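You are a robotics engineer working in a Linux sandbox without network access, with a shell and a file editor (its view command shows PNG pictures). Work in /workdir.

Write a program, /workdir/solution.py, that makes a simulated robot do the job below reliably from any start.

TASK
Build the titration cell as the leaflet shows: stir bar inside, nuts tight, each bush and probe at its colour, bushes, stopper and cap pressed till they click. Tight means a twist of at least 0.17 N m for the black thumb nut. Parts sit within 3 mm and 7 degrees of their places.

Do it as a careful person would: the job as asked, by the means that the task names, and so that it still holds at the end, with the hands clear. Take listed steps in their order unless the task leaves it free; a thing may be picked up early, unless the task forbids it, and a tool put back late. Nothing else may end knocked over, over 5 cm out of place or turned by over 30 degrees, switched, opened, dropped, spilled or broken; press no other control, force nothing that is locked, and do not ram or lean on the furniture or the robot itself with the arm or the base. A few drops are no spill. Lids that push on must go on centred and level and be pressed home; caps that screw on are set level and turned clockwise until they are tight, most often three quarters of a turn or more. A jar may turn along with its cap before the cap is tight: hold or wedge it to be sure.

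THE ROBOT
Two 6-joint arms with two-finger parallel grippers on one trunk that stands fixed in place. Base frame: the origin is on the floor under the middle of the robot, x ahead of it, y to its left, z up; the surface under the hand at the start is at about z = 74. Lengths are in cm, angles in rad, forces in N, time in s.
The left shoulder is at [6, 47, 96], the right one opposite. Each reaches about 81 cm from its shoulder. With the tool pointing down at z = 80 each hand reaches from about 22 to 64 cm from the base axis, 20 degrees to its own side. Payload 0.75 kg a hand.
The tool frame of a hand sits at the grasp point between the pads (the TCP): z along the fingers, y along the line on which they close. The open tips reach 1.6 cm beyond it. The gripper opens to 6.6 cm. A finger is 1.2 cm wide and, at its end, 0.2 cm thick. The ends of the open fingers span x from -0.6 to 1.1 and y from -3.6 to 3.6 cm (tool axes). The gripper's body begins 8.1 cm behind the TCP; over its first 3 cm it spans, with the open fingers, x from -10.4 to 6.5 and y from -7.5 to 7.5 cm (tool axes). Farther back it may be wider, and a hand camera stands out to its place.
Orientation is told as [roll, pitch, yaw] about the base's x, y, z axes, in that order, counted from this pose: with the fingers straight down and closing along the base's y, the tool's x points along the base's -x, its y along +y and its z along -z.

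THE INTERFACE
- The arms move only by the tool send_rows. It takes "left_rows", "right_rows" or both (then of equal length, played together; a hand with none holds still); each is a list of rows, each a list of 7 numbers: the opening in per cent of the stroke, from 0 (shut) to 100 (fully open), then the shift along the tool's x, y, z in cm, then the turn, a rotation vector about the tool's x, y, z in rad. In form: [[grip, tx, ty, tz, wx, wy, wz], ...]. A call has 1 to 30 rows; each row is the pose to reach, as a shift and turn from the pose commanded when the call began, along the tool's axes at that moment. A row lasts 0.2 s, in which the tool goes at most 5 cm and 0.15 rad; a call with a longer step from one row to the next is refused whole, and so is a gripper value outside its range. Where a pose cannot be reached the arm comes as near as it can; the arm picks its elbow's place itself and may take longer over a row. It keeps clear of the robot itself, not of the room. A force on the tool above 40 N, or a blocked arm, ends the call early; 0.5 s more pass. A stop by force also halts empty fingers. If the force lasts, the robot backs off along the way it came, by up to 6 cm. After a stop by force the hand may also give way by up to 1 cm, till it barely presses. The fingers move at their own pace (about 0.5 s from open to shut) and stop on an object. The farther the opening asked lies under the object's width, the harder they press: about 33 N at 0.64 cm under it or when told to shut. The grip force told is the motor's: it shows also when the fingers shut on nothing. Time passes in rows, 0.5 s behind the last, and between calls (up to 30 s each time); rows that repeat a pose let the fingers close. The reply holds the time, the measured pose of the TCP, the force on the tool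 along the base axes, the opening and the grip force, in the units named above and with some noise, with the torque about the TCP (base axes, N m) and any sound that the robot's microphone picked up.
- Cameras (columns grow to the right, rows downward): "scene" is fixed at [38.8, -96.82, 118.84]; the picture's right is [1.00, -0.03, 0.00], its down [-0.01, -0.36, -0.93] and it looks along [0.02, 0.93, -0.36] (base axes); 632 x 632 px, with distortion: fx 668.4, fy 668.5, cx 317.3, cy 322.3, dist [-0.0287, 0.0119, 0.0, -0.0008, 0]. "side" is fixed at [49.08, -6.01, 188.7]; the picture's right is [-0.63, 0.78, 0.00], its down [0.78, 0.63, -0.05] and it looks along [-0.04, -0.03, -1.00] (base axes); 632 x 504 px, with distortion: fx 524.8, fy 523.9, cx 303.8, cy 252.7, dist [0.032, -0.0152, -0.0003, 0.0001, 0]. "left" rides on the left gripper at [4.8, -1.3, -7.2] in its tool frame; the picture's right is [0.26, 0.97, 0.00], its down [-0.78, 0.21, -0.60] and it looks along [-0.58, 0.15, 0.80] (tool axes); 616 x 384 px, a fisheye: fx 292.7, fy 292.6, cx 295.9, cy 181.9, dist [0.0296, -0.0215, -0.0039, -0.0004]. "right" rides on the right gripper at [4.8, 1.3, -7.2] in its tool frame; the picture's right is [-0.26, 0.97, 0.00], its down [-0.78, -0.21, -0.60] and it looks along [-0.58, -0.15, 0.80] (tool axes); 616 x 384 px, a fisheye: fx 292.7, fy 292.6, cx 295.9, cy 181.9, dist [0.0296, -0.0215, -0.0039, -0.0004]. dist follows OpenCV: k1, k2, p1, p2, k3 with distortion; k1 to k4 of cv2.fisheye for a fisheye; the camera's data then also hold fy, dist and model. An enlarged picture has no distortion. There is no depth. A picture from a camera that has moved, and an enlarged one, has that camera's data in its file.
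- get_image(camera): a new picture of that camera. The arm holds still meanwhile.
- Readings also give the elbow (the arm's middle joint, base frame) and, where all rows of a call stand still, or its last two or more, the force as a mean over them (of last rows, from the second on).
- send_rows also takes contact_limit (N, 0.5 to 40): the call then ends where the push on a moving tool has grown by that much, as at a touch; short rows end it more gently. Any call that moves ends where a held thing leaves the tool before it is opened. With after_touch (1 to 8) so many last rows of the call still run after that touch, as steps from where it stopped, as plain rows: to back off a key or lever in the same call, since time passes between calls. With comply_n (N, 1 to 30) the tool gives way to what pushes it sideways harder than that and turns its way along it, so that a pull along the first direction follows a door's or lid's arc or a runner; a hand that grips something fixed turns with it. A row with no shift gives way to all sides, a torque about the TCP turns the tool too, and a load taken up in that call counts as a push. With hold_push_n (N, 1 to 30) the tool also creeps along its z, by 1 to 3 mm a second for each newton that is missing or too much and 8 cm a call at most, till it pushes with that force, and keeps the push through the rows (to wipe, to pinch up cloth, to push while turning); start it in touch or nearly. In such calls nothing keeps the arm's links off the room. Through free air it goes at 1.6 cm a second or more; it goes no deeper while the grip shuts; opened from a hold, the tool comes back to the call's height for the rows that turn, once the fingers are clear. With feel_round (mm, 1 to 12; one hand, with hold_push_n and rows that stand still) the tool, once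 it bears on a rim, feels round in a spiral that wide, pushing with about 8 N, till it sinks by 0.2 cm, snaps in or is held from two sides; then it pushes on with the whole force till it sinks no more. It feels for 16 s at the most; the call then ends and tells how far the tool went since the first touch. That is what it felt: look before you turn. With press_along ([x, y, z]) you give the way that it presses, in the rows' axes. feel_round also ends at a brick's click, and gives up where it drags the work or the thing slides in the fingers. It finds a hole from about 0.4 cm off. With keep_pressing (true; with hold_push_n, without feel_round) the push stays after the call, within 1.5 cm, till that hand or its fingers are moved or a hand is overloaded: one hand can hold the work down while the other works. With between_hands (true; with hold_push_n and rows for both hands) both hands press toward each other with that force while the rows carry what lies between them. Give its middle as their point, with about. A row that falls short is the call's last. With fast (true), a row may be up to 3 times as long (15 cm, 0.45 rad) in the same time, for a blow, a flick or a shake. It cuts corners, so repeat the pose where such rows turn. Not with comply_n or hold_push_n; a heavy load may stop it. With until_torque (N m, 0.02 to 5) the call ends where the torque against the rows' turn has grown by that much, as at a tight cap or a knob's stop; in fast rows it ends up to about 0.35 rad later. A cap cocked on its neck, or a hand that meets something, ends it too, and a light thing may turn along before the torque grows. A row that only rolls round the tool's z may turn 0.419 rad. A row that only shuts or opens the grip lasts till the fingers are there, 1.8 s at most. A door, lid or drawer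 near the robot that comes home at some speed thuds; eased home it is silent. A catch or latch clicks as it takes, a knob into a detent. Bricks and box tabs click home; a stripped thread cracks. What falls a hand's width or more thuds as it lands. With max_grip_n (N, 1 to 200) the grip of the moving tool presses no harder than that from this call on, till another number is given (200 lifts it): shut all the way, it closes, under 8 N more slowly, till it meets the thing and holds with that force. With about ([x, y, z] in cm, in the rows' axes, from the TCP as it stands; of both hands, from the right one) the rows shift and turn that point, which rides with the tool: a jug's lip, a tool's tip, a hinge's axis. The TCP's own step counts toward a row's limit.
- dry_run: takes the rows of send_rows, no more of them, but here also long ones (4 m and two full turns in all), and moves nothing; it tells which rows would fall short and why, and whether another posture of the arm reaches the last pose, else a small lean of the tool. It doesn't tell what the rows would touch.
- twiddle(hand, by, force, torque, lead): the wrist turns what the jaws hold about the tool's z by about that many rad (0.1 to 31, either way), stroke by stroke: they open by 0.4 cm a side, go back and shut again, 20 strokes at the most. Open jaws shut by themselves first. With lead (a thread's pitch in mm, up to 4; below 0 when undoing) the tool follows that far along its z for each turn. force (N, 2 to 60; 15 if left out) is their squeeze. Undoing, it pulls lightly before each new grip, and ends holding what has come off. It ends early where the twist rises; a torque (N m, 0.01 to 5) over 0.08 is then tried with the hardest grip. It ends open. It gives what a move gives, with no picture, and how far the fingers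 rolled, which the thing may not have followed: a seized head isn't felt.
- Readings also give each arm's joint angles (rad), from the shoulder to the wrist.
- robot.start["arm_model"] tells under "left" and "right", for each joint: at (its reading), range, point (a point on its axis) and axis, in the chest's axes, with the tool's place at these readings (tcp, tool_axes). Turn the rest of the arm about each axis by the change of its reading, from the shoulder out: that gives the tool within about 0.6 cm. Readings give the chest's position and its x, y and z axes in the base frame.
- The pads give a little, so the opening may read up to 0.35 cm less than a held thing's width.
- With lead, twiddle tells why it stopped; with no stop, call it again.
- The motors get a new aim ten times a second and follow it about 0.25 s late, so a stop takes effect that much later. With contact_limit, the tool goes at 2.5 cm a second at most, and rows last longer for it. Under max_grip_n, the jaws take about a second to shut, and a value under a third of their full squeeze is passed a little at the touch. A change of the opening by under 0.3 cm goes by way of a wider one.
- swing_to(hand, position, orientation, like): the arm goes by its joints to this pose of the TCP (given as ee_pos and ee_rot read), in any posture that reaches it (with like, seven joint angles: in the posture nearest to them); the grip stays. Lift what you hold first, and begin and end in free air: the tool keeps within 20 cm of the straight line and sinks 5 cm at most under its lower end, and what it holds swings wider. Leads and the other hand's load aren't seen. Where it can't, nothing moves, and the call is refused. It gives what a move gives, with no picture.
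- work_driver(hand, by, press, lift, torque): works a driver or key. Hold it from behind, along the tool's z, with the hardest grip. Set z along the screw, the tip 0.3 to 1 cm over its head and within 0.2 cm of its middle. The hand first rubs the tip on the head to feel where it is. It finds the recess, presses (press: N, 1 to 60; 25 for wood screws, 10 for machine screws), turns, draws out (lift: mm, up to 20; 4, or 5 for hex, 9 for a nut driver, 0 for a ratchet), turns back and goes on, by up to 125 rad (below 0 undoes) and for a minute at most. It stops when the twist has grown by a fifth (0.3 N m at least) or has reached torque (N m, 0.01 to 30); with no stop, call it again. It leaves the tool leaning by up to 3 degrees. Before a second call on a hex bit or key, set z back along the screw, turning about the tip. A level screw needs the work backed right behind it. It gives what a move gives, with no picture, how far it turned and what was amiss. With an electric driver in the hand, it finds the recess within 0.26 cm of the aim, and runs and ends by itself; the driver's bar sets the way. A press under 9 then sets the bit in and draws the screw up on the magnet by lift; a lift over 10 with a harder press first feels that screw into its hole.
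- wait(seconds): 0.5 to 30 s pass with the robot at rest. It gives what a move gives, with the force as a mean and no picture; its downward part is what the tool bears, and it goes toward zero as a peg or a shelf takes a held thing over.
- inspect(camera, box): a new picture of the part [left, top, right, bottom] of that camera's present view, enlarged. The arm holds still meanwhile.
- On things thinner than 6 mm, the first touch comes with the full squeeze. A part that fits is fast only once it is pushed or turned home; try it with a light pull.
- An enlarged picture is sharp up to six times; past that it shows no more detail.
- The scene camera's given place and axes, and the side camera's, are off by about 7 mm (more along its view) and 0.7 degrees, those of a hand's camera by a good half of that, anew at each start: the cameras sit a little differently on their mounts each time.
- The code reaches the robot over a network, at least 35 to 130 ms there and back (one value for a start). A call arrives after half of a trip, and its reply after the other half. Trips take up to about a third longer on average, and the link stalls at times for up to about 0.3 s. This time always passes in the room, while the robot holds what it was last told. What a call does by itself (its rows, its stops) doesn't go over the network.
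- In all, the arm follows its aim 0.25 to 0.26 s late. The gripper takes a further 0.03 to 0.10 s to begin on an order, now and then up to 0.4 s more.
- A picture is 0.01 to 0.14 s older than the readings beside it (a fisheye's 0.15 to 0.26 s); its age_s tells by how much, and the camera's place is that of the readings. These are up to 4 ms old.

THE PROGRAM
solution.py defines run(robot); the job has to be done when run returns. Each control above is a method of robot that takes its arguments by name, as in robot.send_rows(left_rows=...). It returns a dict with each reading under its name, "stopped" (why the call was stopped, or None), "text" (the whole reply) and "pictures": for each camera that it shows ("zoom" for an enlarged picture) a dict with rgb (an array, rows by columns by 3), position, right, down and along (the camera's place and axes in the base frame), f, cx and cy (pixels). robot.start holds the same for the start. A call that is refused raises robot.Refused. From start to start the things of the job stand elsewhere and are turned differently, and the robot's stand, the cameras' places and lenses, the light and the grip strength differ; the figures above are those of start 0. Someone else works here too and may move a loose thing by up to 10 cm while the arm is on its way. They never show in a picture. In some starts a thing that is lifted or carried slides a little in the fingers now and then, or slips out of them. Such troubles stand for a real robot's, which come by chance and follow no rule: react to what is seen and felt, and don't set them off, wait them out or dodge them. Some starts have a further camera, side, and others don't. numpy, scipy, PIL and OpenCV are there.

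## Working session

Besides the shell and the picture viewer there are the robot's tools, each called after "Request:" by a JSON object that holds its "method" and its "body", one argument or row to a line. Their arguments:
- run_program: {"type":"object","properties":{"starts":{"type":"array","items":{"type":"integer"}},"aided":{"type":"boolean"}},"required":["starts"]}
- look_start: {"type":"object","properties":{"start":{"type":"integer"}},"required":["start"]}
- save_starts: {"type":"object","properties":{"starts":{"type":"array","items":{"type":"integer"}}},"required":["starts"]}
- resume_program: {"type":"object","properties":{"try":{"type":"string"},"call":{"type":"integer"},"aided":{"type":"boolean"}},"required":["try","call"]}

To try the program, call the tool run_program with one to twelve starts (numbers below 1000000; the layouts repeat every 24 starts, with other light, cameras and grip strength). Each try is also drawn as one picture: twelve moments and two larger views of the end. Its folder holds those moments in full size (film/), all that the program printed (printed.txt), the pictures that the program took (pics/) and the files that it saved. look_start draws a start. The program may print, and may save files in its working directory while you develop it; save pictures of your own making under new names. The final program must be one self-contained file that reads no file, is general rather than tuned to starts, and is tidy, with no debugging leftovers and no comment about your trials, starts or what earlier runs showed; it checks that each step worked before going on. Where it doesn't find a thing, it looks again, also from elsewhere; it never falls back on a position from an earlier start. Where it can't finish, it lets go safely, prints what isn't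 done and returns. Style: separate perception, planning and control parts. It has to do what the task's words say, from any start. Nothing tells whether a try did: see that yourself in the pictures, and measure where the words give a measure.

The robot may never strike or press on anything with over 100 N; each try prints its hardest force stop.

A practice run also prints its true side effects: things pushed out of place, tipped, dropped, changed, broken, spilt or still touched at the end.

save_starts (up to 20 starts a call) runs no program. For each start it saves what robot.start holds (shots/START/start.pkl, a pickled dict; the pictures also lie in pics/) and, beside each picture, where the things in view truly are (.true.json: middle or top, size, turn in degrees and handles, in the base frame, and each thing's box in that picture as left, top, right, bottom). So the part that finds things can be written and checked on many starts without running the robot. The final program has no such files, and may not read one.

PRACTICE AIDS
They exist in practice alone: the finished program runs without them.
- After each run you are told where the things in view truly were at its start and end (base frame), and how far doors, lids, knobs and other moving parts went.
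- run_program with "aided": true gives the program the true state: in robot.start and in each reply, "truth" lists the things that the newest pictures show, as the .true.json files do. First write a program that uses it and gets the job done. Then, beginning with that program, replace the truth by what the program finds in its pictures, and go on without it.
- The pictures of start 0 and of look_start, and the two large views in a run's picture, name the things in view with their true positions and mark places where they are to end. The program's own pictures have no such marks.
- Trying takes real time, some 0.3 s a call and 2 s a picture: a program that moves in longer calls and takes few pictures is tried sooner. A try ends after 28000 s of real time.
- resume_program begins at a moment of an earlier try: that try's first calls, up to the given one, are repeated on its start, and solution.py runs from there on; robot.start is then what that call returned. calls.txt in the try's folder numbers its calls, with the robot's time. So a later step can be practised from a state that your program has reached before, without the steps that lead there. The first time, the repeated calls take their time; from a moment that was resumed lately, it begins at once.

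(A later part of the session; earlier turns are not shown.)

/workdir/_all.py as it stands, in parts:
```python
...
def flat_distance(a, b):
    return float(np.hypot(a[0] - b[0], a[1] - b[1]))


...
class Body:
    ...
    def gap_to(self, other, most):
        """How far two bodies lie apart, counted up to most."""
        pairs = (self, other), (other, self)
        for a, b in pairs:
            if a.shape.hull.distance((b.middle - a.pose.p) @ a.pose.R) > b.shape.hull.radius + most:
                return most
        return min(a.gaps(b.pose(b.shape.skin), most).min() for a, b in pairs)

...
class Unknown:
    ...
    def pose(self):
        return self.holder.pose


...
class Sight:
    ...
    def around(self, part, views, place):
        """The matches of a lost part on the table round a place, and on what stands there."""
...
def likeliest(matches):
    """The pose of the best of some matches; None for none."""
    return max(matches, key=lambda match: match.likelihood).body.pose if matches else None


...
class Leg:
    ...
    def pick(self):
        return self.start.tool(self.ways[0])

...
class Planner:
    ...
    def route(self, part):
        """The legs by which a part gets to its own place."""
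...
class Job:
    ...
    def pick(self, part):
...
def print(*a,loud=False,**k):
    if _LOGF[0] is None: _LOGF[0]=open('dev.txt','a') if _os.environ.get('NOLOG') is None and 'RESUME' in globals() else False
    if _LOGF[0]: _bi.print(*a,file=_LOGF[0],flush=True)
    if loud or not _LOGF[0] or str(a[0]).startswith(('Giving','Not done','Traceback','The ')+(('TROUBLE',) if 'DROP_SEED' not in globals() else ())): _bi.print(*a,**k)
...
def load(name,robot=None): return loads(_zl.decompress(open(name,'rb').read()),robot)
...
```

```bash
cd /workdir && cat src/e_perception.py
```

```text
# ======================================================================================
# Perception: calibrating the arms, finding the things and gauging what is held
# ======================================================================================

# Shares of a thing's edges that must show, and likelihoods of a match.
GAUGED, SEEN, SPOTTED, SEATED, DOUBTLESS = 0.5, 0.55, 0.6, 0.72, 0.9
LIKELY, CONVINCING = 0.45, 0.68
MAP_PITCH = 0.4
SHIFTS, TILTS = np.eye(6)[:3], np.eye(6)[2:5]
SLIDES = np.eye(6)[[0, 2, 4]]           # how a part can move between the pads, in tool axes
SWIVELS = [0.0, 0.1, -0.1, 0.2, -0.2, 0.35, -0.35]
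LID_PLAY = spread((0.1, 0.1, 0.01), (0.002, 0.002, 0.01))


class World:
    """The things on the table; a pose of None means that a thing has not been found."""

    def __init__(self):
        self.cell = Body("cell", CELL)
        self.steps = parts_list(self.cell)
        self.parts = [part for step in self.steps for part in step]
        self.fixtures = []
        self.ground = None      # a solid over that part of the table which is known to be there

    @property
    def bodies(self):
        return [body for body in (self.cell, *self.parts, *self.fixtures) if body.pose is not None]

    def clear(self):
        self.fixtures = []
        for part in self.parts:
            part.pose = None

    def is_free(self, point):
        return all(body.gaps(point[None], 1.0)[0] > 0.0 for body in self.bodies)

    def doubt(self, part, body, rest):
        """What speaks against a part being where a body is, in a way to rest."""
        point = body.middle
        sunk = rest != "racked" and any(body.gap_to(other, 1.0) < -0.3 for other in self.bodies)
        by_leaflet = point[0] > self.cell.pose.p[0] + LEAFLET + 1.5
        way = 0.0 if part.last_seen is None else flat_distance(point, part.last_seen)
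        return (0.4 * sunk + 0.2 * by_leaflet + 0.12 * part.vain_looks(point)
                + 0.1 * (rest != part.kind.first_rest) + 0.004 * way)

    def covers(self, part):
        """What may hide a part at its seat; what reaches through the lid is too faint to go by."""
        vessel = [Body("vessel", VESSEL, self.cell.pose)] * (part.host is not self.cell)
        return [body for body in self.bodies if body is not part] + vessel

    @property
    def shelves(self):
        """The level faces over the table on which a part may come to lie: middle and half size."""
        cell = self.cell.pose
        lids = [part.pose for part in self.parts if part.kind is LID and part.pose]
        return [(cell(UP * VESSEL_FLOOR), (VESSEL_RADIUS,) * 2), (cell(UP * PLATE_TOP), (6.5, 9.5)),
                *((lid(UP * LID_TOP), (9.0, 9.0)) for lid in lids),
                *((body.pose.p * [1, 1, 0] + UP * body.top, (body.shape.hull.radius,) * 2)
                  for body in self.fixtures)]


class Calibration:
    """Learns how the joints and hand cameras truly sit, from pictures of the fingers and cell."""

    OFFSET_SPREAD = np.array([0.015, 0.015, 0.015, 0.04, 0.04, 0.04])
    JOINT_NOISE = np.array([0.002, 0.002, 0.003, 0.006, 0.006, 0.006])
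    MOUNT_SPREAD = spread(0.45, 0.006)
    CELL_FREEDOM = [0, 1, 5]

    def __init__(self, arms, cell):
        self.arms, self.cell = arms, cell
        self.samples = {}
        self.mounts = {arm: (arm.mount, np.diag(self.MOUNT_SPREAD) ** 2) for arm in arms}

    def fit_mount(self, arm, views):
        """Fits the open fingers to the median of the pictures, in which the background fades."""
        view = views[0].at(arm.told_mount)
        view.rgb = np.percentile([v.rgb for v in views], 60, axis=0).astype(np.uint8)
        view.blurs, view.rig, view.others = {}, [], []
        fingers = Body("fingers", finger_shape(STROKE), Pose())
        camera = Unknown(view, self.MOUNT_SPREAD)
        shifts = grid(*[span(1.2, 0.12)] * 3, [0], [0], [0])
        view.pose = view.pose.nudged(-best_move([view], [fingers], [], shifts, ORIGIN, 0.12)[0])
        fit([view], [fingers], [], [camera], 0.2)
        if support([view], [fingers], []) > SEEN:
            arm.mount = view.pose
            self.mounts[arm] = view.pose, 4 * camera.covariance

    def add(self, view, angle):
        """Locates a camera, which may be turned by an angle, by the cell in its picture."""
        located = placed(view).at(view.pose)
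        if not in_sight(located, [self.cell], [], 120):
            return
        aim_camera(located, [self.cell], [], angle)
        camera = Unknown(located, spread(2.0, 0.06))
        for reach in (1.0, 0.4):
            fit([located], [self.cell], [], [camera], reach)
        if support([located], [self.cell], [], 100) > SEEN:
            self.samples[view] = self.cell.pose.inverse() @ located.pose, 4 * camera.covariance
            self.solve()

    def solve(self):
        count = 12 * len(self.arms) + len(self.CELL_FREEDOM)
        for _ in range(4):
            blocks = [self.sample_rows(view, count) for view in self.samples]
            blocks += [self.prior_rows(arm, count) for arm in self.arms]
            blocks.append((0.1 * np.eye(count)[-3:], np.zeros(3)))
            step = np.linalg.lstsq(*map(np.concatenate, zip(*blocks)), rcond=None)[0]
            for arm, change in zip(self.arms, step[:-3].reshape(-1, 12)):
                arm.offsets, arm.mount = arm.offsets + change[:6], arm.mount.nudged(change[6:])
            self.cell.pose = self.cell.pose.nudged(np.eye(6)[:, self.CELL_FREEDOM] @ step[-3:])

    def sample_rows(self, view, count):
        arm, (relative, covariance) = view.arm, self.samples[view]
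        q = view.reading + arm.offsets
        expected, measured = arm.camera_at(view.reading), self.cell.pose @ relative
        jacobian = arm.linkage.jacobian(q, expected.p)
        rows, first = np.zeros((6, count)), 12 * self.arms.index(arm)
        rows[:, first:first + 12] = np.c_[jacobian, np.kron(np.eye(2), arm.linkage.tool(q).R)]
        rows[:, -3:] = -lever(measured.p - self.cell.pose.p)[:, self.CELL_FREEDOM]
        root = whitener(covariance + (jacobian * self.JOINT_NOISE ** 2) @ jacobian.T)
        miss = root @ expected.twist_to(measured)
        root = root / np.sqrt(1 + miss @ miss / 25)
        return root @ rows, root @ expected.twist_to(measured)

    def prior_rows(self, arm, count):
        mount, covariance = self.mounts[arm]
        root = np.diag(np.r_[1 / self.OFFSET_SPREAD, np.zeros(6)])
        root[6:, 6:] = whitener(covariance)
        rows = np.eye(count)[12 * self.arms.index(arm):][:12]
        return root @ rows, root @ np.r_[-arm.offsets, arm.mount.twist_to(mount)]

    def learn(self, arm, views):
        self.fit_mount(arm, views)
        for view in views * 2:
            if view not in self.samples:
                self.add(view, 0.04 if self.count(arm) > 1 else 0.13)

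    def count(self, arm):
        return sum(view.arm is arm for view in self.samples)


def placed(view):
    """Puts a hand camera's view, and the fingers in it, where the calibration now has them."""
    view.pose = view.arm.camera_at(view.reading)
    view.rig = [fingers.at(view.arm.mount.inverse()) for fingers in view.rig]
    return view


def whitener(covariance):
    return np.linalg.inv(np.linalg.cholesky(covariance))


class ColourMap:
    """A level sheet over a face: at each point, the share of the views that see a colour."""

    def __init__(self, views, covers, middle, half, height):
        self.axes, self.floor = [middle[k] + span(half[k], MAP_PITCH) for k in (0, 1)], middle[2]
        size = [len(axis) for axis in self.axes]
        points = at_height(grid(*self.axes), self.floor + height)
        seen, votes = np.zeros(len(points)), {}
        for view in views:
            weight = np.minimum(view.scale(points), 12.0) ** 2 * view.shows(points, covers)
            columns, rows = view.project(points[weight > 0]).round().astype(int).T
            seen += weight
            for colour, mask in view.masks.items():
                votes.setdefault(colour, np.zeros(len(points)))[weight > 0] += \
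                    weight[weight > 0] * mask[rows, columns]
        self.shares = {colour: (vote / (seen + 15.0)).reshape(size)
                       for colour, vote in votes.items()}

    def patches(self, colour, footprint, yaws):
        """Where, and how turned, patches of a colour with this outline lie: (merit, place, yaw)."""
        half = int(np.abs(footprint).max() * 1.42 / MAP_PITCH) + 4
        cells = grid(*[np.arange(-half, half + 1) * MAP_PITCH] * 2)
        planes = ConvexHull(footprint).equations
        merits = []
        for yaw in yaws:
            outside = (cells @ rot_z(yaw)[:2, :2] @ planes[:, :2].T + planes[:, 2]).max(1)
            inner, ring = outside < 0.05, np.abs(outside - 1.0) < 0.6
            kernel = (inner / inner.sum() - ring / ring.sum()).reshape(2 * half + 1, -1)
            merits.append(cv2.filter2D(self.shares[colour], -1, kernel))
        merit, turn = np.max(merits, 0), np.argmax(merits, 0)
        peaks = np.argwhere((merit >= cv2.dilate(merit, np.ones((9, 9)))) & (merit > 0.08))
        found = [(merit[i, j], np.array([self.axes[0][i], self.axes[1][j], self.floor]),
                  yaws[turn[i, j]]) for i, j in peaks]
        return sorted(found, key=lambda patch: -patch[0])


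class Match:
    """A thing on a level face, fitted from the best of some poses to the nearest views of it."""

    def __init__(self, thing, guesses, views, turn, covers):
        self.thing, self.body = thing, thing.at(guesses[0])
        self.covers = [cover for cover in covers if cover.name != thing.name]
        top = self.body.middle * [1, 1, 0] + UP * (self.body.top - 0.5)
        views = sorted(views, key=lambda view: -view.scale(top))
        views = (view.at(view.pose) for view in views if view.shows(top[None], self.covers)[0])
        self.views, self.share, self.likelihood = list(itertools.islice(views, 6)), 0.0, 0.0
        if self.views:
            self.refine(guesses, top, turn)

    def refine(self, guesses, top, turn):
        twists = grid(span(1.2, 0.2), span(1.2, 0.2), [0], [0], [0], {-turn, 0.0, turn})
        trials = []
        for guess in guesses:
            twist, score = best_move(self.views[:4], [self.thing.at(guess)], self.covers,
                                     twists, top, 0.2)
            trials.append((score, guess.turned(rot_exp(twist[3:]), top).shifted(twist[:3])))
        self.body.pose = max(trials, key=lambda trial: trial[0])[1]
        unknowns = [Unknown(self.body, spread((1.0, 1.0, 1e-3), (1e-4, 1e-4, 2 * turn + 1e-4))),
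                    *(Unknown(view, spread(0.1, 1e-4)) for view in self.views)]
        fit(self.views, [self.body], self.covers, unknowns, 0.3)
        self.share = support(self.views, [self.body], self.covers, 30)

    def weigh(self, odds):
        """Works out the likelihood: clear edges speak for the part, colour beyond them against."""
        if self.share:
            edges = [Edges(view, self.body, self.covers) for view in self.views]
            clear = np.concatenate([each.hits() * each.weight for each in edges]).mean()
            spill = np.mean([each.spill(self.thing.kind.colour) for each in edges])
            self.likelihood = odds + clear - 0.7 * spill - 0.15 / len(edges)


class Sight:
    """Takes pictures and keeps the world up to date with them."""

    def __init__(self, link, arms, world):
        self.link, self.arms, self.world = link, arms, world
        self.calibration = Calibration(arms, world.cell)
        self.lenses = {arm: View(link.start["pictures"][arm.side]) for arm in arms}

    def take_scene(self):
        return View(self.link("get_image", camera="scene")["pictures"]["scene"])

    def take(self, arm):
        return self.hand_view(arm, self.link("get_image", camera=arm.side)["pictures"][arm.side])

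    def zoom(self, arm, point, radius):
        """An enlarged picture of what lies within a radius of a point."""
        lens = self.lenses[arm].at(arm.camera)
        half = np.clip(radius * lens.scale(point), 32, lens.size[1] / 2 - 1)
        middle = np.clip(lens.project(point), half, lens.size - 1 - half)
        box = [int(round(edge)) for edge in (*(middle - half), *(middle + half))]
        reply = self.link("inspect", camera=arm.side, box=box)
        return self.hand_view(arm, reply["pictures"]["zoom"])

    def hand_view(self, arm, picture):
        view = View(picture)
        view.arm, view.reading, view.pose = arm, arm.reading, arm.camera
        view.rig = [arm.bodies()[0].at(arm.mount.inverse())]
        view.others = arm.other.bodies()
        return view

    def find_cell(self, view, tilt):
        """Locates the cell in a view that may be off by tilt; False if it does not show."""
        def guess(seen, pose, half):
            shifts = grid(span(half, 0.5), span(half, 0.5), [0], [0], [0], span(0.3, 0.15))
            twist, score = best_move([seen], [cell.at(pose)], [], shifts, pose.p, 0.5)
            pose = pose.nudged(twist)
            return score * seen.shows(pose(CELL.skin), []).mean() ** 3, pose

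        def refine(camera, pose, farther):
            line = cell.at(pose).middle - camera.p
            shift = unit(line * [1, 1, 0]) * farther
            seen = view.at(camera.turned(rot_between(line, line + shift), camera.p))
            body = cell.at(guess(seen, pose.shifted(shift), 1.5)[1])
            unknowns = [Unknown(body, spread((9.0, 9.0, 1e-3), (1e-4, 1e-4, 0.2))),
                        Unknown(seen, spread(0.7, tilt), prior=view.pose)]
            for reach in (1.0, 0.4):
                fit([seen], [body], [], unknowns, reach)
            return support([seen], [body], [], 150), seen.pose, body.pose

        cell = self.world.cell
        guesses = [guess(view, Pose([x, y, TABLE]), 4.0)
                   for x, y in grid(np.arange(34, 75, 8), np.arange(-28, 29, 8))]
        guesses.sort(key=lambda scored: -scored[0])
        fits = [refine(view.pose, pose, farther)
                for _, pose in guesses[:5] for farther in (-5, 0, 5)]
        for step in (3.0, 2.0, 1.0):
            _, camera, pose = max(fits, key=lambda scored: scored[0])
            fits += [refine(camera, pose, farther) for farther in span(2 * step, step)]
        share, _, pose = max(fits, key=lambda scored: scored[0])
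        debug("say", "cell", round(share, 2), pose.p)
        cell.pose = pose if share > GAUGED else None
        return share > GAUGED

    def candidates(self, part, rest, sheet):
        """What may be a part in one of its ways to rest: (merit, poses, slack in yaw, covers)."""
        kind = part.kind
        resting = kind.centred(rest)
        height = {"racked": RACK_TOP + 0.7, "upright": 1.0}.get(rest, 0.6)
        corners = resting(kind.shape.hull.corners)[:, :2]
        if kind is LID:
            yaws, headings, slack = np.arange(36) * np.pi / 18, [0.0, np.pi], kind.spin_slack
        elif kind is BAR:
            yaws, headings, slack = np.arange(12) * np.pi / 12, [0.0], 0.2
        else:
            corners, yaws = circle(kind.width / 2, 12), [0.0]
            headings, slack = [0.0], kind.spin_slack
            if rest == "lying":
                headings, slack = np.arange(8) * np.pi / 4, 0.26
        for merit, at, yaw in sheet(height).patches(kind.colour, corners, yaws):
            poses = [Pose(at, rot_z(yaw + heading)) @ resting for heading in headings]
            if self.world.is_free(poses[0](kind.mark)):
                yield merit, poses, slack, [Body("socket", SOCKET, Pose(at))] * (rest == "racked")

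    def matches(self, part, rests, views, sheet):
        """The places where a part is likely to be, resting in one of some ways."""
        world, found, least = self.world, [], 0.0
        for rest in rests:
            candidates = self.candidates(part, rest, sheet)
            for merit, guesses, slack, covers in itertools.islice(candidates, 5):
                if merit > least:
                    match = Match(part, guesses, views, slack, world.bodies + covers)
                    match.weigh(0.3 * merit - world.doubt(part, match.body, rest))
                    found.append(match)
                    least = max(least, 0.4 * merit * (match.likelihood > CONVINCING))
        debug("matches", part, found)
        return [match for match in found if match.likelihood > LIKELY]

    def sheets(self, views, middle, half):
        """Gives, for a height, the colour map over a level face."""
        return lru_cache(lambda height: ColourMap(views, self.world.bodies, middle, half, height))

    def in_seat(self, part, views):
        """The pose of a part if it shows in its own place, else None."""
        if part.kind is BAR:
            sheet = self.sheets(views, *self.world.shelves[0])
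            return likeliest(self.matches(part, ["lying"], views, sheet))
        seated = [part.home.raised(height) for height in set(np.linspace(0, part.kind.thread, 3))]
        match = Match(part, seated, views, 0.0, self.world.covers(part))
        if (match.share - 0.03 * part.vain_looks(match.body.middle) > SEATED
                and flat_distance(match.body.pose.p, part.home.p) < 0.6):
            return part.home.raised(part.height_of(match.body.pose))
        return None

    def around(self, part, views, place):
        """The matches of a lost part on the table round a place, and on what stands there."""
        found = self.matches(part, part.kind.rests, views, self.sheets(views, place, (16.0, 16.0)))
        rests = [rest for rest in part.kind.rests if rest != "racked"]
        for middle, half in self.world.shelves:
            if flat_distance(middle, place) < 16.0:
                found += self.matches(part, rests, views, self.sheets(views, middle, half))
        return found

    def search(self, parts, views, sheet, apart=np.inf):
        """Puts parts, as laid out and at most so far apart, where they are likeliest together."""
        def agree(first, second):
            a, b = first.body, second.body
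            return 1.5 < flat_distance(a.middle, b.middle) < apart and a.gap_to(b, 1.0) > -0.2

        options = [[None, *self.matches(part, [part.kind.first_rest], views, sheet)]
                   for part in parts]
        choices = [[match for match in choice if match] for choice in itertools.product(*options)]
        choices.sort(key=lambda choice: -sum(match.likelihood - LIKELY / 2 for match in choice))
        for match in next(choice for choice in choices
                          if all(agree(*pair) for pair in itertools.combinations(choice, 2))):
            match.thing.pose = match.body.pose

    def survey(self, views):
        """Finds the parts as they were laid out, and what else stands among them."""
        world = self.world
        world.clear()
        area = world.cell.pose.p + [-5.0, -3.0, 0.0], (21.0, 42.0)
        bar, lid, nuts, bushes, stopper, probes, cap = world.steps
        self.search(probes, views, self.sheets(views, *area), RACK_SPAN)
        racked = [probe.pose.p[:2] for probe in probes if probe.pose is not None]
        world.fixtures += [rack_around(racked)] if racked else []
        sheet = self.sheets(views, *area)
        squares = sheet(2.2).patches("white", rectangle(2.0, 2.0), np.arange(6) * np.pi / 12)
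        blocks = [Match(Body("block", BLOCK), [Pose(at, rot_z(yaw))], views, 0.12, world.bodies)
                  for _, at, yaw in squares[:4]]
        blocks.sort(key=lambda block: -block.share)
        world.fixtures += [block.body for block in blocks[:1] if block.share > SEEN]
        for parts in (lid, nuts, bushes + cap, stopper, bar):
            self.search(parts, views, sheet)
        corners = np.vstack([body.pose(body.shape.hull.corners) for body in world.bodies])
        world.ground = slab(outline(corners[:, :2]), 0.0, 2 * TABLE)

    def spot(self, arm, part):
        """Locates a loose part from close by; False if it is no longer where it was."""
        view = self.zoom(arm, part.middle, part.shape.hull.radius + 2.0)
        turn = 0.1 if part.pose.tilt > 0.5 else part.kind.spin_slack
        match = Match(part, [part.pose], [view], turn, self.world.bodies)
        if match.share > SPOTTED:
            tilt = 0.015 if "racked" in part.kind.rests else 1e-4
            unknown = Unknown(match.body, spread((0.5, 0.5, 0.02), (tilt, tilt, turn + 1e-4)))
            fit([view], [match.body], match.covers, [unknown], 0.1)
            part.pose = match.body.pose
        debug("spot", part.name, match.share, [view], [part], match.covers)
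        return match.share > SPOTTED

    def landmarks(self, part):
        """The things by which the cameras are located when a part is brought to its seat."""
        cell = self.world.cell
        fitted = [other for other in self.world.parts if other.fitted and other.kind is not BAR]
        return [body for body in [cell] * (part.host is cell) + fitted if body is not part]

    def locate(self, view, landmarks, covers, slack):
        """Moves a view's pose to where the landmarks match; gives it as an unknown."""
        camera, found = Unknown(view, spread(0.2, 0.008)), []
        if not in_sight(view, landmarks, covers):
            return camera
        wide = slack * (0.35 + 0.025 * np.linalg.norm(landmarks[0].middle - view.pose.p))
        for sizes in ((), (0.2,), (wide, 0.2)):
            view.pose = camera.prior
            for size in sizes:
                shifts = grid(*[span(size, size / 9)] * 2, span(0.4, 0.4)) @ view.pose.R.T
                twist, _ = best_move([view], landmarks, covers, np.c_[shifts, 0 * shifts], ORIGIN,
                                     size / 9)
                view.pose = view.pose.nudged(-twist)
            fit([view], landmarks, covers, [camera], 0.15)
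            found.append((support([view], landmarks, covers), view.pose))
            if found[-1][0] > DOUBTLESS:
                break
        view.pose = max(found, key=lambda match: match[0])[1]
        return camera

    def look_at_seat(self, arm, part, pose):
        """Enlarged pictures of a part at a pose over its seat, from its own arm and the other."""
        corners = np.vstack([pose(part.shape.hull.corners), part.home(part.shape.hull.corners[:1])])
        middle = (corners.min(0) + corners.max(0)) / 2
        radius = max(4.5, np.linalg.norm(corners - middle, axis=1).max() + 1.5)
        return [self.zoom(eye, middle, radius) for eye in (arm, arm.other)]

    def gauge(self, arm, part, slack=1.0):
        """Measures where a part, held or not, and an arm are to the part's seat.

        slack widens the search. Returns False if the part or the seat fails to show.
        """
        held = arm.load is part
        body = part.at(arm.tool @ arm.hold if held else part.pose)
        own, _ = views = self.look_at_seat(arm, part, body.pose)
        debug("gauging", self, arm, part, views, slack)
        landmarks = self.landmarks(part)
        covers = [*self.world.covers(part), body]
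        cameras = [self.locate(view, landmarks, covers, slack) for view in views]
        if (slack > 1.0 and in_sight(own, landmarks, covers)
                and support(views[1:], landmarks, covers) < GAUGED):
            views, cameras = views[:1], cameras[:1]
        if held:
            tool = own.pose @ arm.mount.inverse()
            guesses = held_guesses(views, part, covers, tool, arm.hold, slack)
            body.pose = trace(views, part, covers, guesses)
            unknown = Unknown(body, spread(9.0, 1.0))
            ties = [(cameras[0], unknown, own.pose.inverse() @ body.pose, spread(0.3, 0.06))]
        else:
            body.pose = trace(views, part, covers, free_guesses(views, part, covers, slack))
            unknown, ties = Unknown(body, spread(0.5, 0.05)), []
        afloat = [Unknown(lid, LID_PLAY) for lid in landmarks[1:] if lid.kind is LID]
        for reach in (0.3, 0.08):
            fit(views, [body, *landmarks], covers, [*cameras, unknown, *afloat], reach, ties)
        shares = [support(views, [body], covers), support(views, landmarks, covers),
                  *(support([v], landmarks, covers) for v in views
                    if in_sight(v, landmarks, covers))]
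        debug("gauge", part.name, shares, views, [body, *landmarks], covers)
        if min(shares) < GAUGED:
            return slack == 1.0 and self.gauge(arm, part, 2.0)
        for view in views:
            view.arm.bias = view.pose @ view.arm.camera_at(view.reading).inverse()
        part.pose = body.pose
        if held:
            arm.hold = arm.tool.inverse() @ body.pose
        return True


def likeliest(matches):
    """The pose of the best of some matches; None for none."""
    return max(matches, key=lambda match: match.likelihood).body.pose if matches else None


def trace(views, part, covers, guesses):
    """The pose in which a part's edges match best, near one of some guesses."""
    found = []
    for guess in guesses:
        body = part.at(guess)
        for ways, size in ((SHIFTS, 0.25), (TILTS, 0.5), (SHIFTS, 0.15)):
            sweep(views, body, covers, ways, size, body.pose(part.kind.mark))
        fit(views, [body], covers, [Unknown(body, spread(0.3, 0.06))], 0.2)
        found.append((support(views, [body], covers), body.pose))
        if found[-1][0] > DOUBTLESS:
            break
    return max(found, key=lambda match: match[0])[1]


def free_guesses(views, part, covers, slack):
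    """Rough poses of a part that has been let go of."""
    body = part.at(part.pose)
    yield body.pose
    sweep(views, body, covers, SHIFTS, 0.9 * slack, body.middle)
    yield body.pose


def held_guesses(views, part, covers, tool, hold, slack):
    """Rough poses of a part that may have slid and swivelled between the pads."""
    slides = SLIDES @ np.kron(np.eye(2), tool.R.T)
    for swivel in SWIVELS:
        body = part.at(tool @ hold.turned(rot_y(swivel), PAD))
        for _ in range(2):
            sweep(views, body, covers, slides, 0.9 * slack, tool(PAD))
        yield body.pose


def rack_around(places):
    middle, size, degrees = cv2.minAreaRect(np.array(places, np.float32))
    shape = Shape(solids=[slab(rectangle(size[0] / 2 + 2.0, size[1] / 2 + 2.0), 0.0, RACK_TOP)])
    return Body("rack", shape, Pose([*middle, TABLE], rot_z(np.radians(degrees))))
```

```bash
cd /workdir && cat x/baronly.py x/barexp.py x/bar.py; ls v | tr '\n' ' '; ls pics | head -30 | tr '\n' ' '; cat mk.py mkfinal.py
```

```text
PICS=False;SAVE_GAUGE=False
def main(job):
    job.persist(job.explore);bar=job.world.parts[0];job.install(bar)
    b=bar.at(bar.pose);print('SEEN',b.middle-bar.home.p,np.degrees(bearing(bar.pose.axis))%180,'cell',job.world.cell.pose.p,np.degrees(job.world.cell.pose.yaw))
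    job.withdraw()
PICS=False;SAVE_GAUGE=False
def main(job):
    bar=job.world.parts[0];arm=job.arms[0];rest=BAR.rests['lying']
    P0=np.array([33.0,7.0,TABLE]);h0=bearing(P0-arm.linkage.shoulder)
    def truth():
        t=[x for x in job.robot.last_truth if 'stir bar' in x['name']][0]
        return np.array(t['centre']),np.radians(t['yaw']),t['tilt']
    job.planner.goals=lambda part:[Place(job.planner,bar,Pose(P0,rot_z(h0))@rest.shifted(-rest(BAR.mark)*[1,1,0]),HOVER,is_last=True)]
    def first():
        for _ in range(8):
            if any(a.load for a in job.arms):
                leg=bar.leg;job.set_down(leg.arm,leg.goal,HOVER)
                if leg.end.is_last: return
            elif bar.pose is None: job.find(bar)
            else: job.pick(bar)
    job.persist(first)
    job.reach(arm,pinch(0.3,h0,P0,TABLE+5));arm.open_to(3.0)
    job.sight.take(arm)
    conds=CONDS
    for rep in range(REPS):
      for slope,fall,roll,off,lean,grip in conds:
        c,yaw,_=truth();yaw=h0+wrap(2*(yaw-h0))/2
        if flat_distance(c,P0)>4: print('bar far',c,loud=True)
        bar.pose=Pose(c*[1,1,0]+UP*TABLE,rot_z(yaw))@rest.shifted(-rest(BAR.mark)*[1,1,0])
        d=rot_z(yaw)[:,0]
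        tool=pinch(np.radians(lean),yaw,c+d*off,TABLE+0.15)
        hold=tool.inverse()@bar.pose
        arm.glide(arm.tool.raised(1.0),tool.raised(HOVER));arm.open_to(2.7)
        job.sight.spot(arm,bar)
        job.grasp(arm,bar,hold)
        arm.glide(arm.tool.raised(2.0+fall))
        pose=Pose(P0,rot_z(h0))@Pose(R=rot_y(np.radians(slope))@plane_turn(np.radians(roll),1,2))@rest.shifted(-rest(BAR.mark))
        pose=pose.raised(TABLE+fall-bar.at(pose).bottom)
        goal=pose@arm.hold.inverse()
        arm.glide(goal.raised(1.0),goal.raised(0.2));arm.settle(goal,PAD,spread(0.12,0.03),3)
        if grip: arm.shut(grip)
        c0,y0,t0=truth()
        arm.load=None;arm.open_to(BAR.width+RELEASE_PLAY)
        arm.glide(arm.tool.raised(2.5))
        c1,y1,t1=truth();dd=(c1-c0)@rot_z(h0);e=(c0-P0)@rot_z(h0)
        print('R',slope,fall,off,grip,lean,'| held %.1f %.1f z%.1f y%.0f t%d'%(e[0],e[1],c0[2]-74.45,np.degrees(wrap(2*(y0-h0))/2),t0),'| moved %.2f %.2f yaw %.0f'%(dd[0],dd[1],np.degrees(wrap(2*(y1-y0))/2)))
CONDS=[(0,f,0,o,20,g) for f in (0.6,1.5,2.5) for o in (0,0.9) for g in (0,3)]
REPS=5
STATE='/workdir/v/009_start2.bin'
VERBOSE={'settle'}
def main(job):
    job.views=None;job.sight.calibration=None
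    for a in job.arms: a.trim=np.zeros((2,6));a.load=a.hold=None
    P={p.name:p for p in job.world.parts}
    bar=P['stir bar'];leg=job.planner.route(bar)[0];arm=leg.arm
    job.pick(bar,leg)
    goal=leg.end.pose
    job.reach(arm,(goal@arm.hold.inverse()).raised(leg.end.rise))
    job.sight.gauge(arm,bar)
    arm.glide(goal@arm.hold.inverse());print('bar at',(arm.tool@arm.hold)(BAR.mark)-bar.home.p,arm.force)
    job.release(arm,leg.end.rise);bar.fitted=True
    job.sight.zoom(job.arms[1-job.arms.index(arm)],bar.home.p,7)
    lid=P['lid']
    while 1:
        legs=job.planner.route(lid);leg=legs[0];arm=leg.arm
        job.pick(lid,leg)
        if len(legs)==1: break
        tool=leg.end.pose@arm.hold.inverse()
        job.reach(arm,tool.raised(HOVER));arm.glide(tool.raised(-0.2));job.release(arm,HOVER);lid.pose=leg.end.pose
    job.reach(arm,(lid.home@arm.hold.inverse()).raised(leg.end.rise))
    snap(job)
    for k in range(2):
        h=arm.hold
        job.sight.gauge(arm,lid);print(h.twist_to(arm.hold),(arm.tool@arm.hold).twist_to(lid.home),arm.bias.twist_to(Pose()))
        arm.glide((lid.home@arm.hold.inverse()).raised(LID.entry+0.4))
        arm.settle((lid.home@arm.hold.inverse()).raised(LID.entry+0.4),arm.hold.p,spread((0.07,0.07,0.15),(0.015,0.015,0.008)))
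    snap(job)
009_start0.bin 009_start1.bin 009_start15.bin 009_start18.bin 009_start2.bin 009_start22.bin a.png b.png b1.txt b2.txt bar_new.txt bar_old.txt c0.png c1.png c2.png c5.png m_left0.png m_left1.png m_right0.png m_right1.png m_scene0.png m_scene1.png m_side0.png m_side1.png r0.txt r1.txt t30.pkl top0.png top1.png import sys,glob
src='\n\n'.join(open(f).read() for f in sorted(glob.glob('/workdir/src/*.py')))
if len(sys.argv)>1:
    src+='\n\n'+open('/workdir/hook.py').read()+'\n'+open(sys.argv[1]).read()+'\nRESUME=%r\n'%((sys.argv[2],int(sys.argv[3])) if len(sys.argv)>2 else None,)
compile(src,'solution.py','exec');open('/workdir/solution.py','w').write(src)
import glob,re,ast,collections
src=open('/workdir/head.txt').read()+'\n\n'.join(open(f).read() for f in sorted(glob.glob('/workdir/src/*.py')))
src=''.join(l for l in src.splitlines(True) if not re.match(r'\s*debug\(.*\)\s*$',l))
assert 'debug' not in src
tree=ast.parse(src);compile(src,'solution.py','exec')
open('/workdir/solution.py','w').write(src)
words=collections.Counter(re.findall(r'[A-Za-z_]\w*',src))
names=set()
for n in ast.walk(tree):
    if isinstance(n,(ast.FunctionDef,ast.ClassDef)): names.add(n.name)
    if isinstance(n,ast.Name) and isinstance(n.ctx,ast.Store): names.add(n.id)
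    if isinstance(n,ast.Attribute) and isinstance(n.ctx,ast.Store): names.add(n.attr)
    if isinstance(n,ast.alias): names.add((n.asname or n.name).split('.')[0])
print('once:',[n for n in names if words[n]<2 and not n.startswith('__') and n!='_'])
loads={n.attr for n in ast.walk(tree) if isinstance(n,ast.Attribute) and isinstance(n.ctx,ast.Load)}|{n.id for n in ast.walk(tree) if isinstance(n,ast.Name) and isinstance(n.ctx,ast.Load)}
print('never read:',[n for n in names if n not in loads and not n.startswith('__')])
for f in ast.walk(tree):
    if isinstance(f,ast.FunctionDef):
        used={n.id for n in ast.walk(f) if isinstance(n,ast.Name) and isinstance(n.ctx,ast.Load)}
        idle=[n.id for n in ast.walk(f) if isinstance(n,ast.Name) and isinstance(n.ctx,ast.Store) and n.id not in used and n.id!='_']+[a.arg for a in f.args.args if a.arg not in used and a.arg!='self']
        if idle: print('idle in',f.name,idle)
L=src.split('\n');print(len(L),'lines;',{w:sum(len(l)>w for l in L) for w in (100,105,110)})
```

```bash
cd /workdir && ls old pics runs/003_start4 runs/003_start4/pics runs/004_start0/pics | head -120 | tr '\n' ' '; head -c 1500 v/bar_new.txt
```

```text
old: src1  pics:  runs/003_start4: calls.txt film.png printed.txt solution.py 0 [48.  0.] L28 cost 6.5 fall 3.1 off 0.0 yaw 90 slope 0 grip 0.8 bend 0.78 q [-0.44  0.97  1.05] gap 0.30 0.76 12s
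1 [58. -5.] L20+R42 cost 11.7 fall 4.3 off 0.0 yaw 90 slope -0 grip -0.8 bend 0.47 q [ 0.72  1.11 -1.32] gap 0.45 0.77 4s
2 [53. -5.] R28 cost 7.3 fall 3.1 off 0.0 yaw 90 slope 0 grip -0.8 bend 0.70 q [ 0.46  1.06 -1.16] gap 0.30 0.73 6s
3 [48. -5.] L20+R10 cost 4.1 fall 1.5 off 0.0 yaw 90 slope 0 grip -0.8 bend 0.71 q [ 0.14  1.19 -0.88] gap 0.18 0.84 5s
4 [53. -5.] L28+R28 cost 6.7 fall 3.1 off 0.0 yaw 90 slope 0 grip -0.8 bend 0.70 q [ 0.46  1.06 -1.16] gap 0.30 0.73 6s
5 [58.  0.] L42 cost 14.4 fall 3.5 off 0.0 yaw 138 slope -0 grip 0.0 bend 0.73 q [-0.    0.51 -0.  ] gap 0.23 2.04 5s
6 [ 48. -10.] R0 cost 4.2 fall 1.1 off 0.0 yaw 90 slope 0 grip -0.0 bend 0.79 q [-0.    1.26  2.29] gap 0.29 1.53 4s
7 [48.  0.] R28 cost 6.4 fall 3.1 off 0.0 yaw 90 slope 0 grip -0.8 bend 0.78 q [ 0.44  0.97 -1.05] gap 0.30 0.73 10s
8 [ 48. -10.] R10 cost 3.1 fall 0.7 off 0.0 yaw 90 slope 0 grip 0.8 bend 0.90 q [ 0.15  1.08 -0.95] gap 0.22 0.84 4s
9 [53.  0.] R35+L42 cost 9.3 fall 4.3 off 0.0 yaw 90 slope -0 grip 0.8 bend 0.66 q [-0.74  0.96  1.3 ] gap 0.45 0.77 10s
10 [ 48. -10.] R0 cost 3.9 fall 1.1 off 0.0 yaw 90 slope 0 grip -0.0 bend 0.79 q [-0.    1.26  2.29] gap 0.29 1.53 4s
11 [ 48. -10.] R10 cost 2.6 fall 0.7 off 0.0 yaw 90 slope 0 grip 0.8 bend 0.90 q [ 0.15  1.09 -0.95] gap 0.22 0.84 4s
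12 [53.  0.] L42 cost 9.5 fall 4.3 off 0.0 yaw 90 slope 0 grip 0.8 bend 0.66 q [ls: cannot access 'runs/003_start4/pics': No such file or directory
ls: cannot access 'runs/004_start0/pics': No such file or directory
```

```bash
cd /workdir && export OMP_NUM_THREADS=1 && grep -n -A45 "DROP stopper" runs/051_start284/dev.txt | cut -c1-170 | head -70; cat > t99.py <<'EOF'
from dev import *
import time
for f in sys.argv[1:]:
    job=load(f);part,place=job.sought
    found=job.sight.around(part,job.views,place)
    part.pose=likeliest(found)
    print(part.name,part.middle,part.pose.axis,'cell',job.world.cell.pose.p)
    t=time.time();legs=job.planner.route(part)
    print([(l.arm.side,round(np.degrees(np.pi-l.pick.tilt)),round(l.cost,1),l.end.pose.p.round(1).tolist(),round(l.end.pose.tilt,1)) for l in legs],time.time()-t)
    for b in job.world.bodies:
        if b is not part and b.pose is not None and flat_distance(b.middle,part.middle)<12: print('  near',b.name,b.middle,np.degrees(b.pose.yaw),'gap',part.gap_to(b,9))
EOF
python3 t99.py runs/051_start284/find_0879.bin runs/051_start284/find_0888.bin runs/051_start284/find_0898.bin runs/051_start287/find_0872.bin
```

```text
183:DROP stopper 2.4 @ 865 w 0.0 to [([34.2, -20.9, 74.8], 90)]
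184-TROUBLE the stopper has slipped
185-Trying again: the stopper has slipped
186-  finding stopper [ 31.99 -19.47]
187-    match stopper 0.55@34.2,-21.3,74.8 0.43@34.6,-21.6,75.5 0.36@35.0,-21.3,75.5
188-  finding stopper [37.96 -7.71]
189-    match stopper 0.78@34.4,-21.0,74.8 0.60@34.1,-20.7,75.5
190-TROUBLE there is no way to bring the stopper to its place
191-Trying again: there is no way to bring the stopper to its place
192-  finding stopper [ 34.39 -21.03]
193-    match stopper 0.44@34.2,-21.2,74.8 0.36@34.7,-21.6,75.5
194-  finding stopper [ 40.96 -31.71]
195-  finding stopper [37.96 -7.71]
196-    match stopper 0.68@34.4,-21.1,74.8 0.44@34.1,-20.7,75.5
197-TROUBLE there is no way to bring the stopper to its place
198-Trying again: there is no way to bring the stopper to its place
199-  finding stopper [ 34.38 -21.08]
200-    match stopper 0.37@34.2,-21.2,74.8
201-  finding stopper [ 40.96 -31.71]
202-  finding stopper [37.96 -7.71]
203-    match stopper 0.55@34.4,-21.0,74.8
204-  finding stopper [ 57.96 -31.71]
205-  finding stopper [40.96 17.29]
206-  finding stopper [55.96 17.29]
207-TROUBLE there is no way to bring the stopper to its place
208-Trying again: there is no way to bring the stopper to its place
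209-  finding stopper [ 34.38 -21.  ]
210-    match stopper 0.48@34.3,-21.0,74.8
211-  finding stopper [ 40.96 -31.71]
212-  finding stopper [37.96 -7.71]
213-    match stopper 0.47@34.4,-21.0,74.8
214-  finding stopper [ 57.96 -31.71]
215-  finding stopper [40.96 17.29]
216-  finding stopper [55.96 17.29]
217-TROUBLE there is no way to bring the stopper to its place
218-Trying again: there is no way to bring the stopper to its place
219-  finding stopper [ 34.28 -21.02]
220-  finding stopper [ 40.96 -31.71]
221-  finding stopper [37.96 -7.71]
222-  finding stopper [ 57.96 -31.71]
223-  finding stopper [40.96 17.29]
224-  finding stopper [55.96 17.29]
225-TROUBLE the stopper is nowhere to be seen
226-Giving up: the stopper is nowhere to be seen
227-Not done: the stopper is not in place
228-Not done: the blue probe is not in place
    match stopper 0.55@34.2,-21.3,74.8 0.43@34.6,-21.6,75.5 0.36@35.0,-21.3,75.5
stopper [ 34.22 -21.25  74.79] [ 1.   -0.09  0.  ] cell [52.96 -4.71 74.  ]
[('right', 0, np.float64(7.5), [33.6, -14.2, 74.8], 1.6), ('right', 10, np.float64(2.7), [33.6, -14.2, 74.8], 1.6), ('right', 35, np.float64(4.0), [53.0, -4.7, 85.6], 0.0)] 3.453902244567871
  near cap [ 34.83 -27.55  74.65] 6.054103415992361e-07 gap 4.291619686908997
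  near block [ 38.15 -21.81  75.1 ] 90.5555688782282 gap 0.36820412339724085
    match stopper 0.78@34.4,-21.0,74.8 0.60@34.1,-20.7,75.5
stopper [ 34.39 -21.03  74.79] [ 0.91 -0.42 -0.  ] cell [52.96 -4.71 74.  ]
[] 1.0666508674621582
  near cap [ 34.83 -27.55  74.65] 6.054103415992361e-07 gap 3.825116096155546
  near block [ 38.15 -21.81  75.1 ] 90.5555688782282 gap 0.11371829514192333
    match stopper 0.44@34.2,-21.2,74.8 0.36@34.7,-21.6,75.5Traceback (most recent call last):
  File "/workdir/t99.py", line 7, in <module>
    print(part.name,part.middle,part.pose.axis,'cell',job.world.cell.pose.p)
                    ^^^^^^^^^^^
  File "/workdir/_all.py", line 301, in middle
    return self.pose(self.shape.hull.middle)
           ~~~~~~~~~^^^^^^^^^^^^^^^^^^^^^^^^
TypeError: 'NoneType' object is not callable
```

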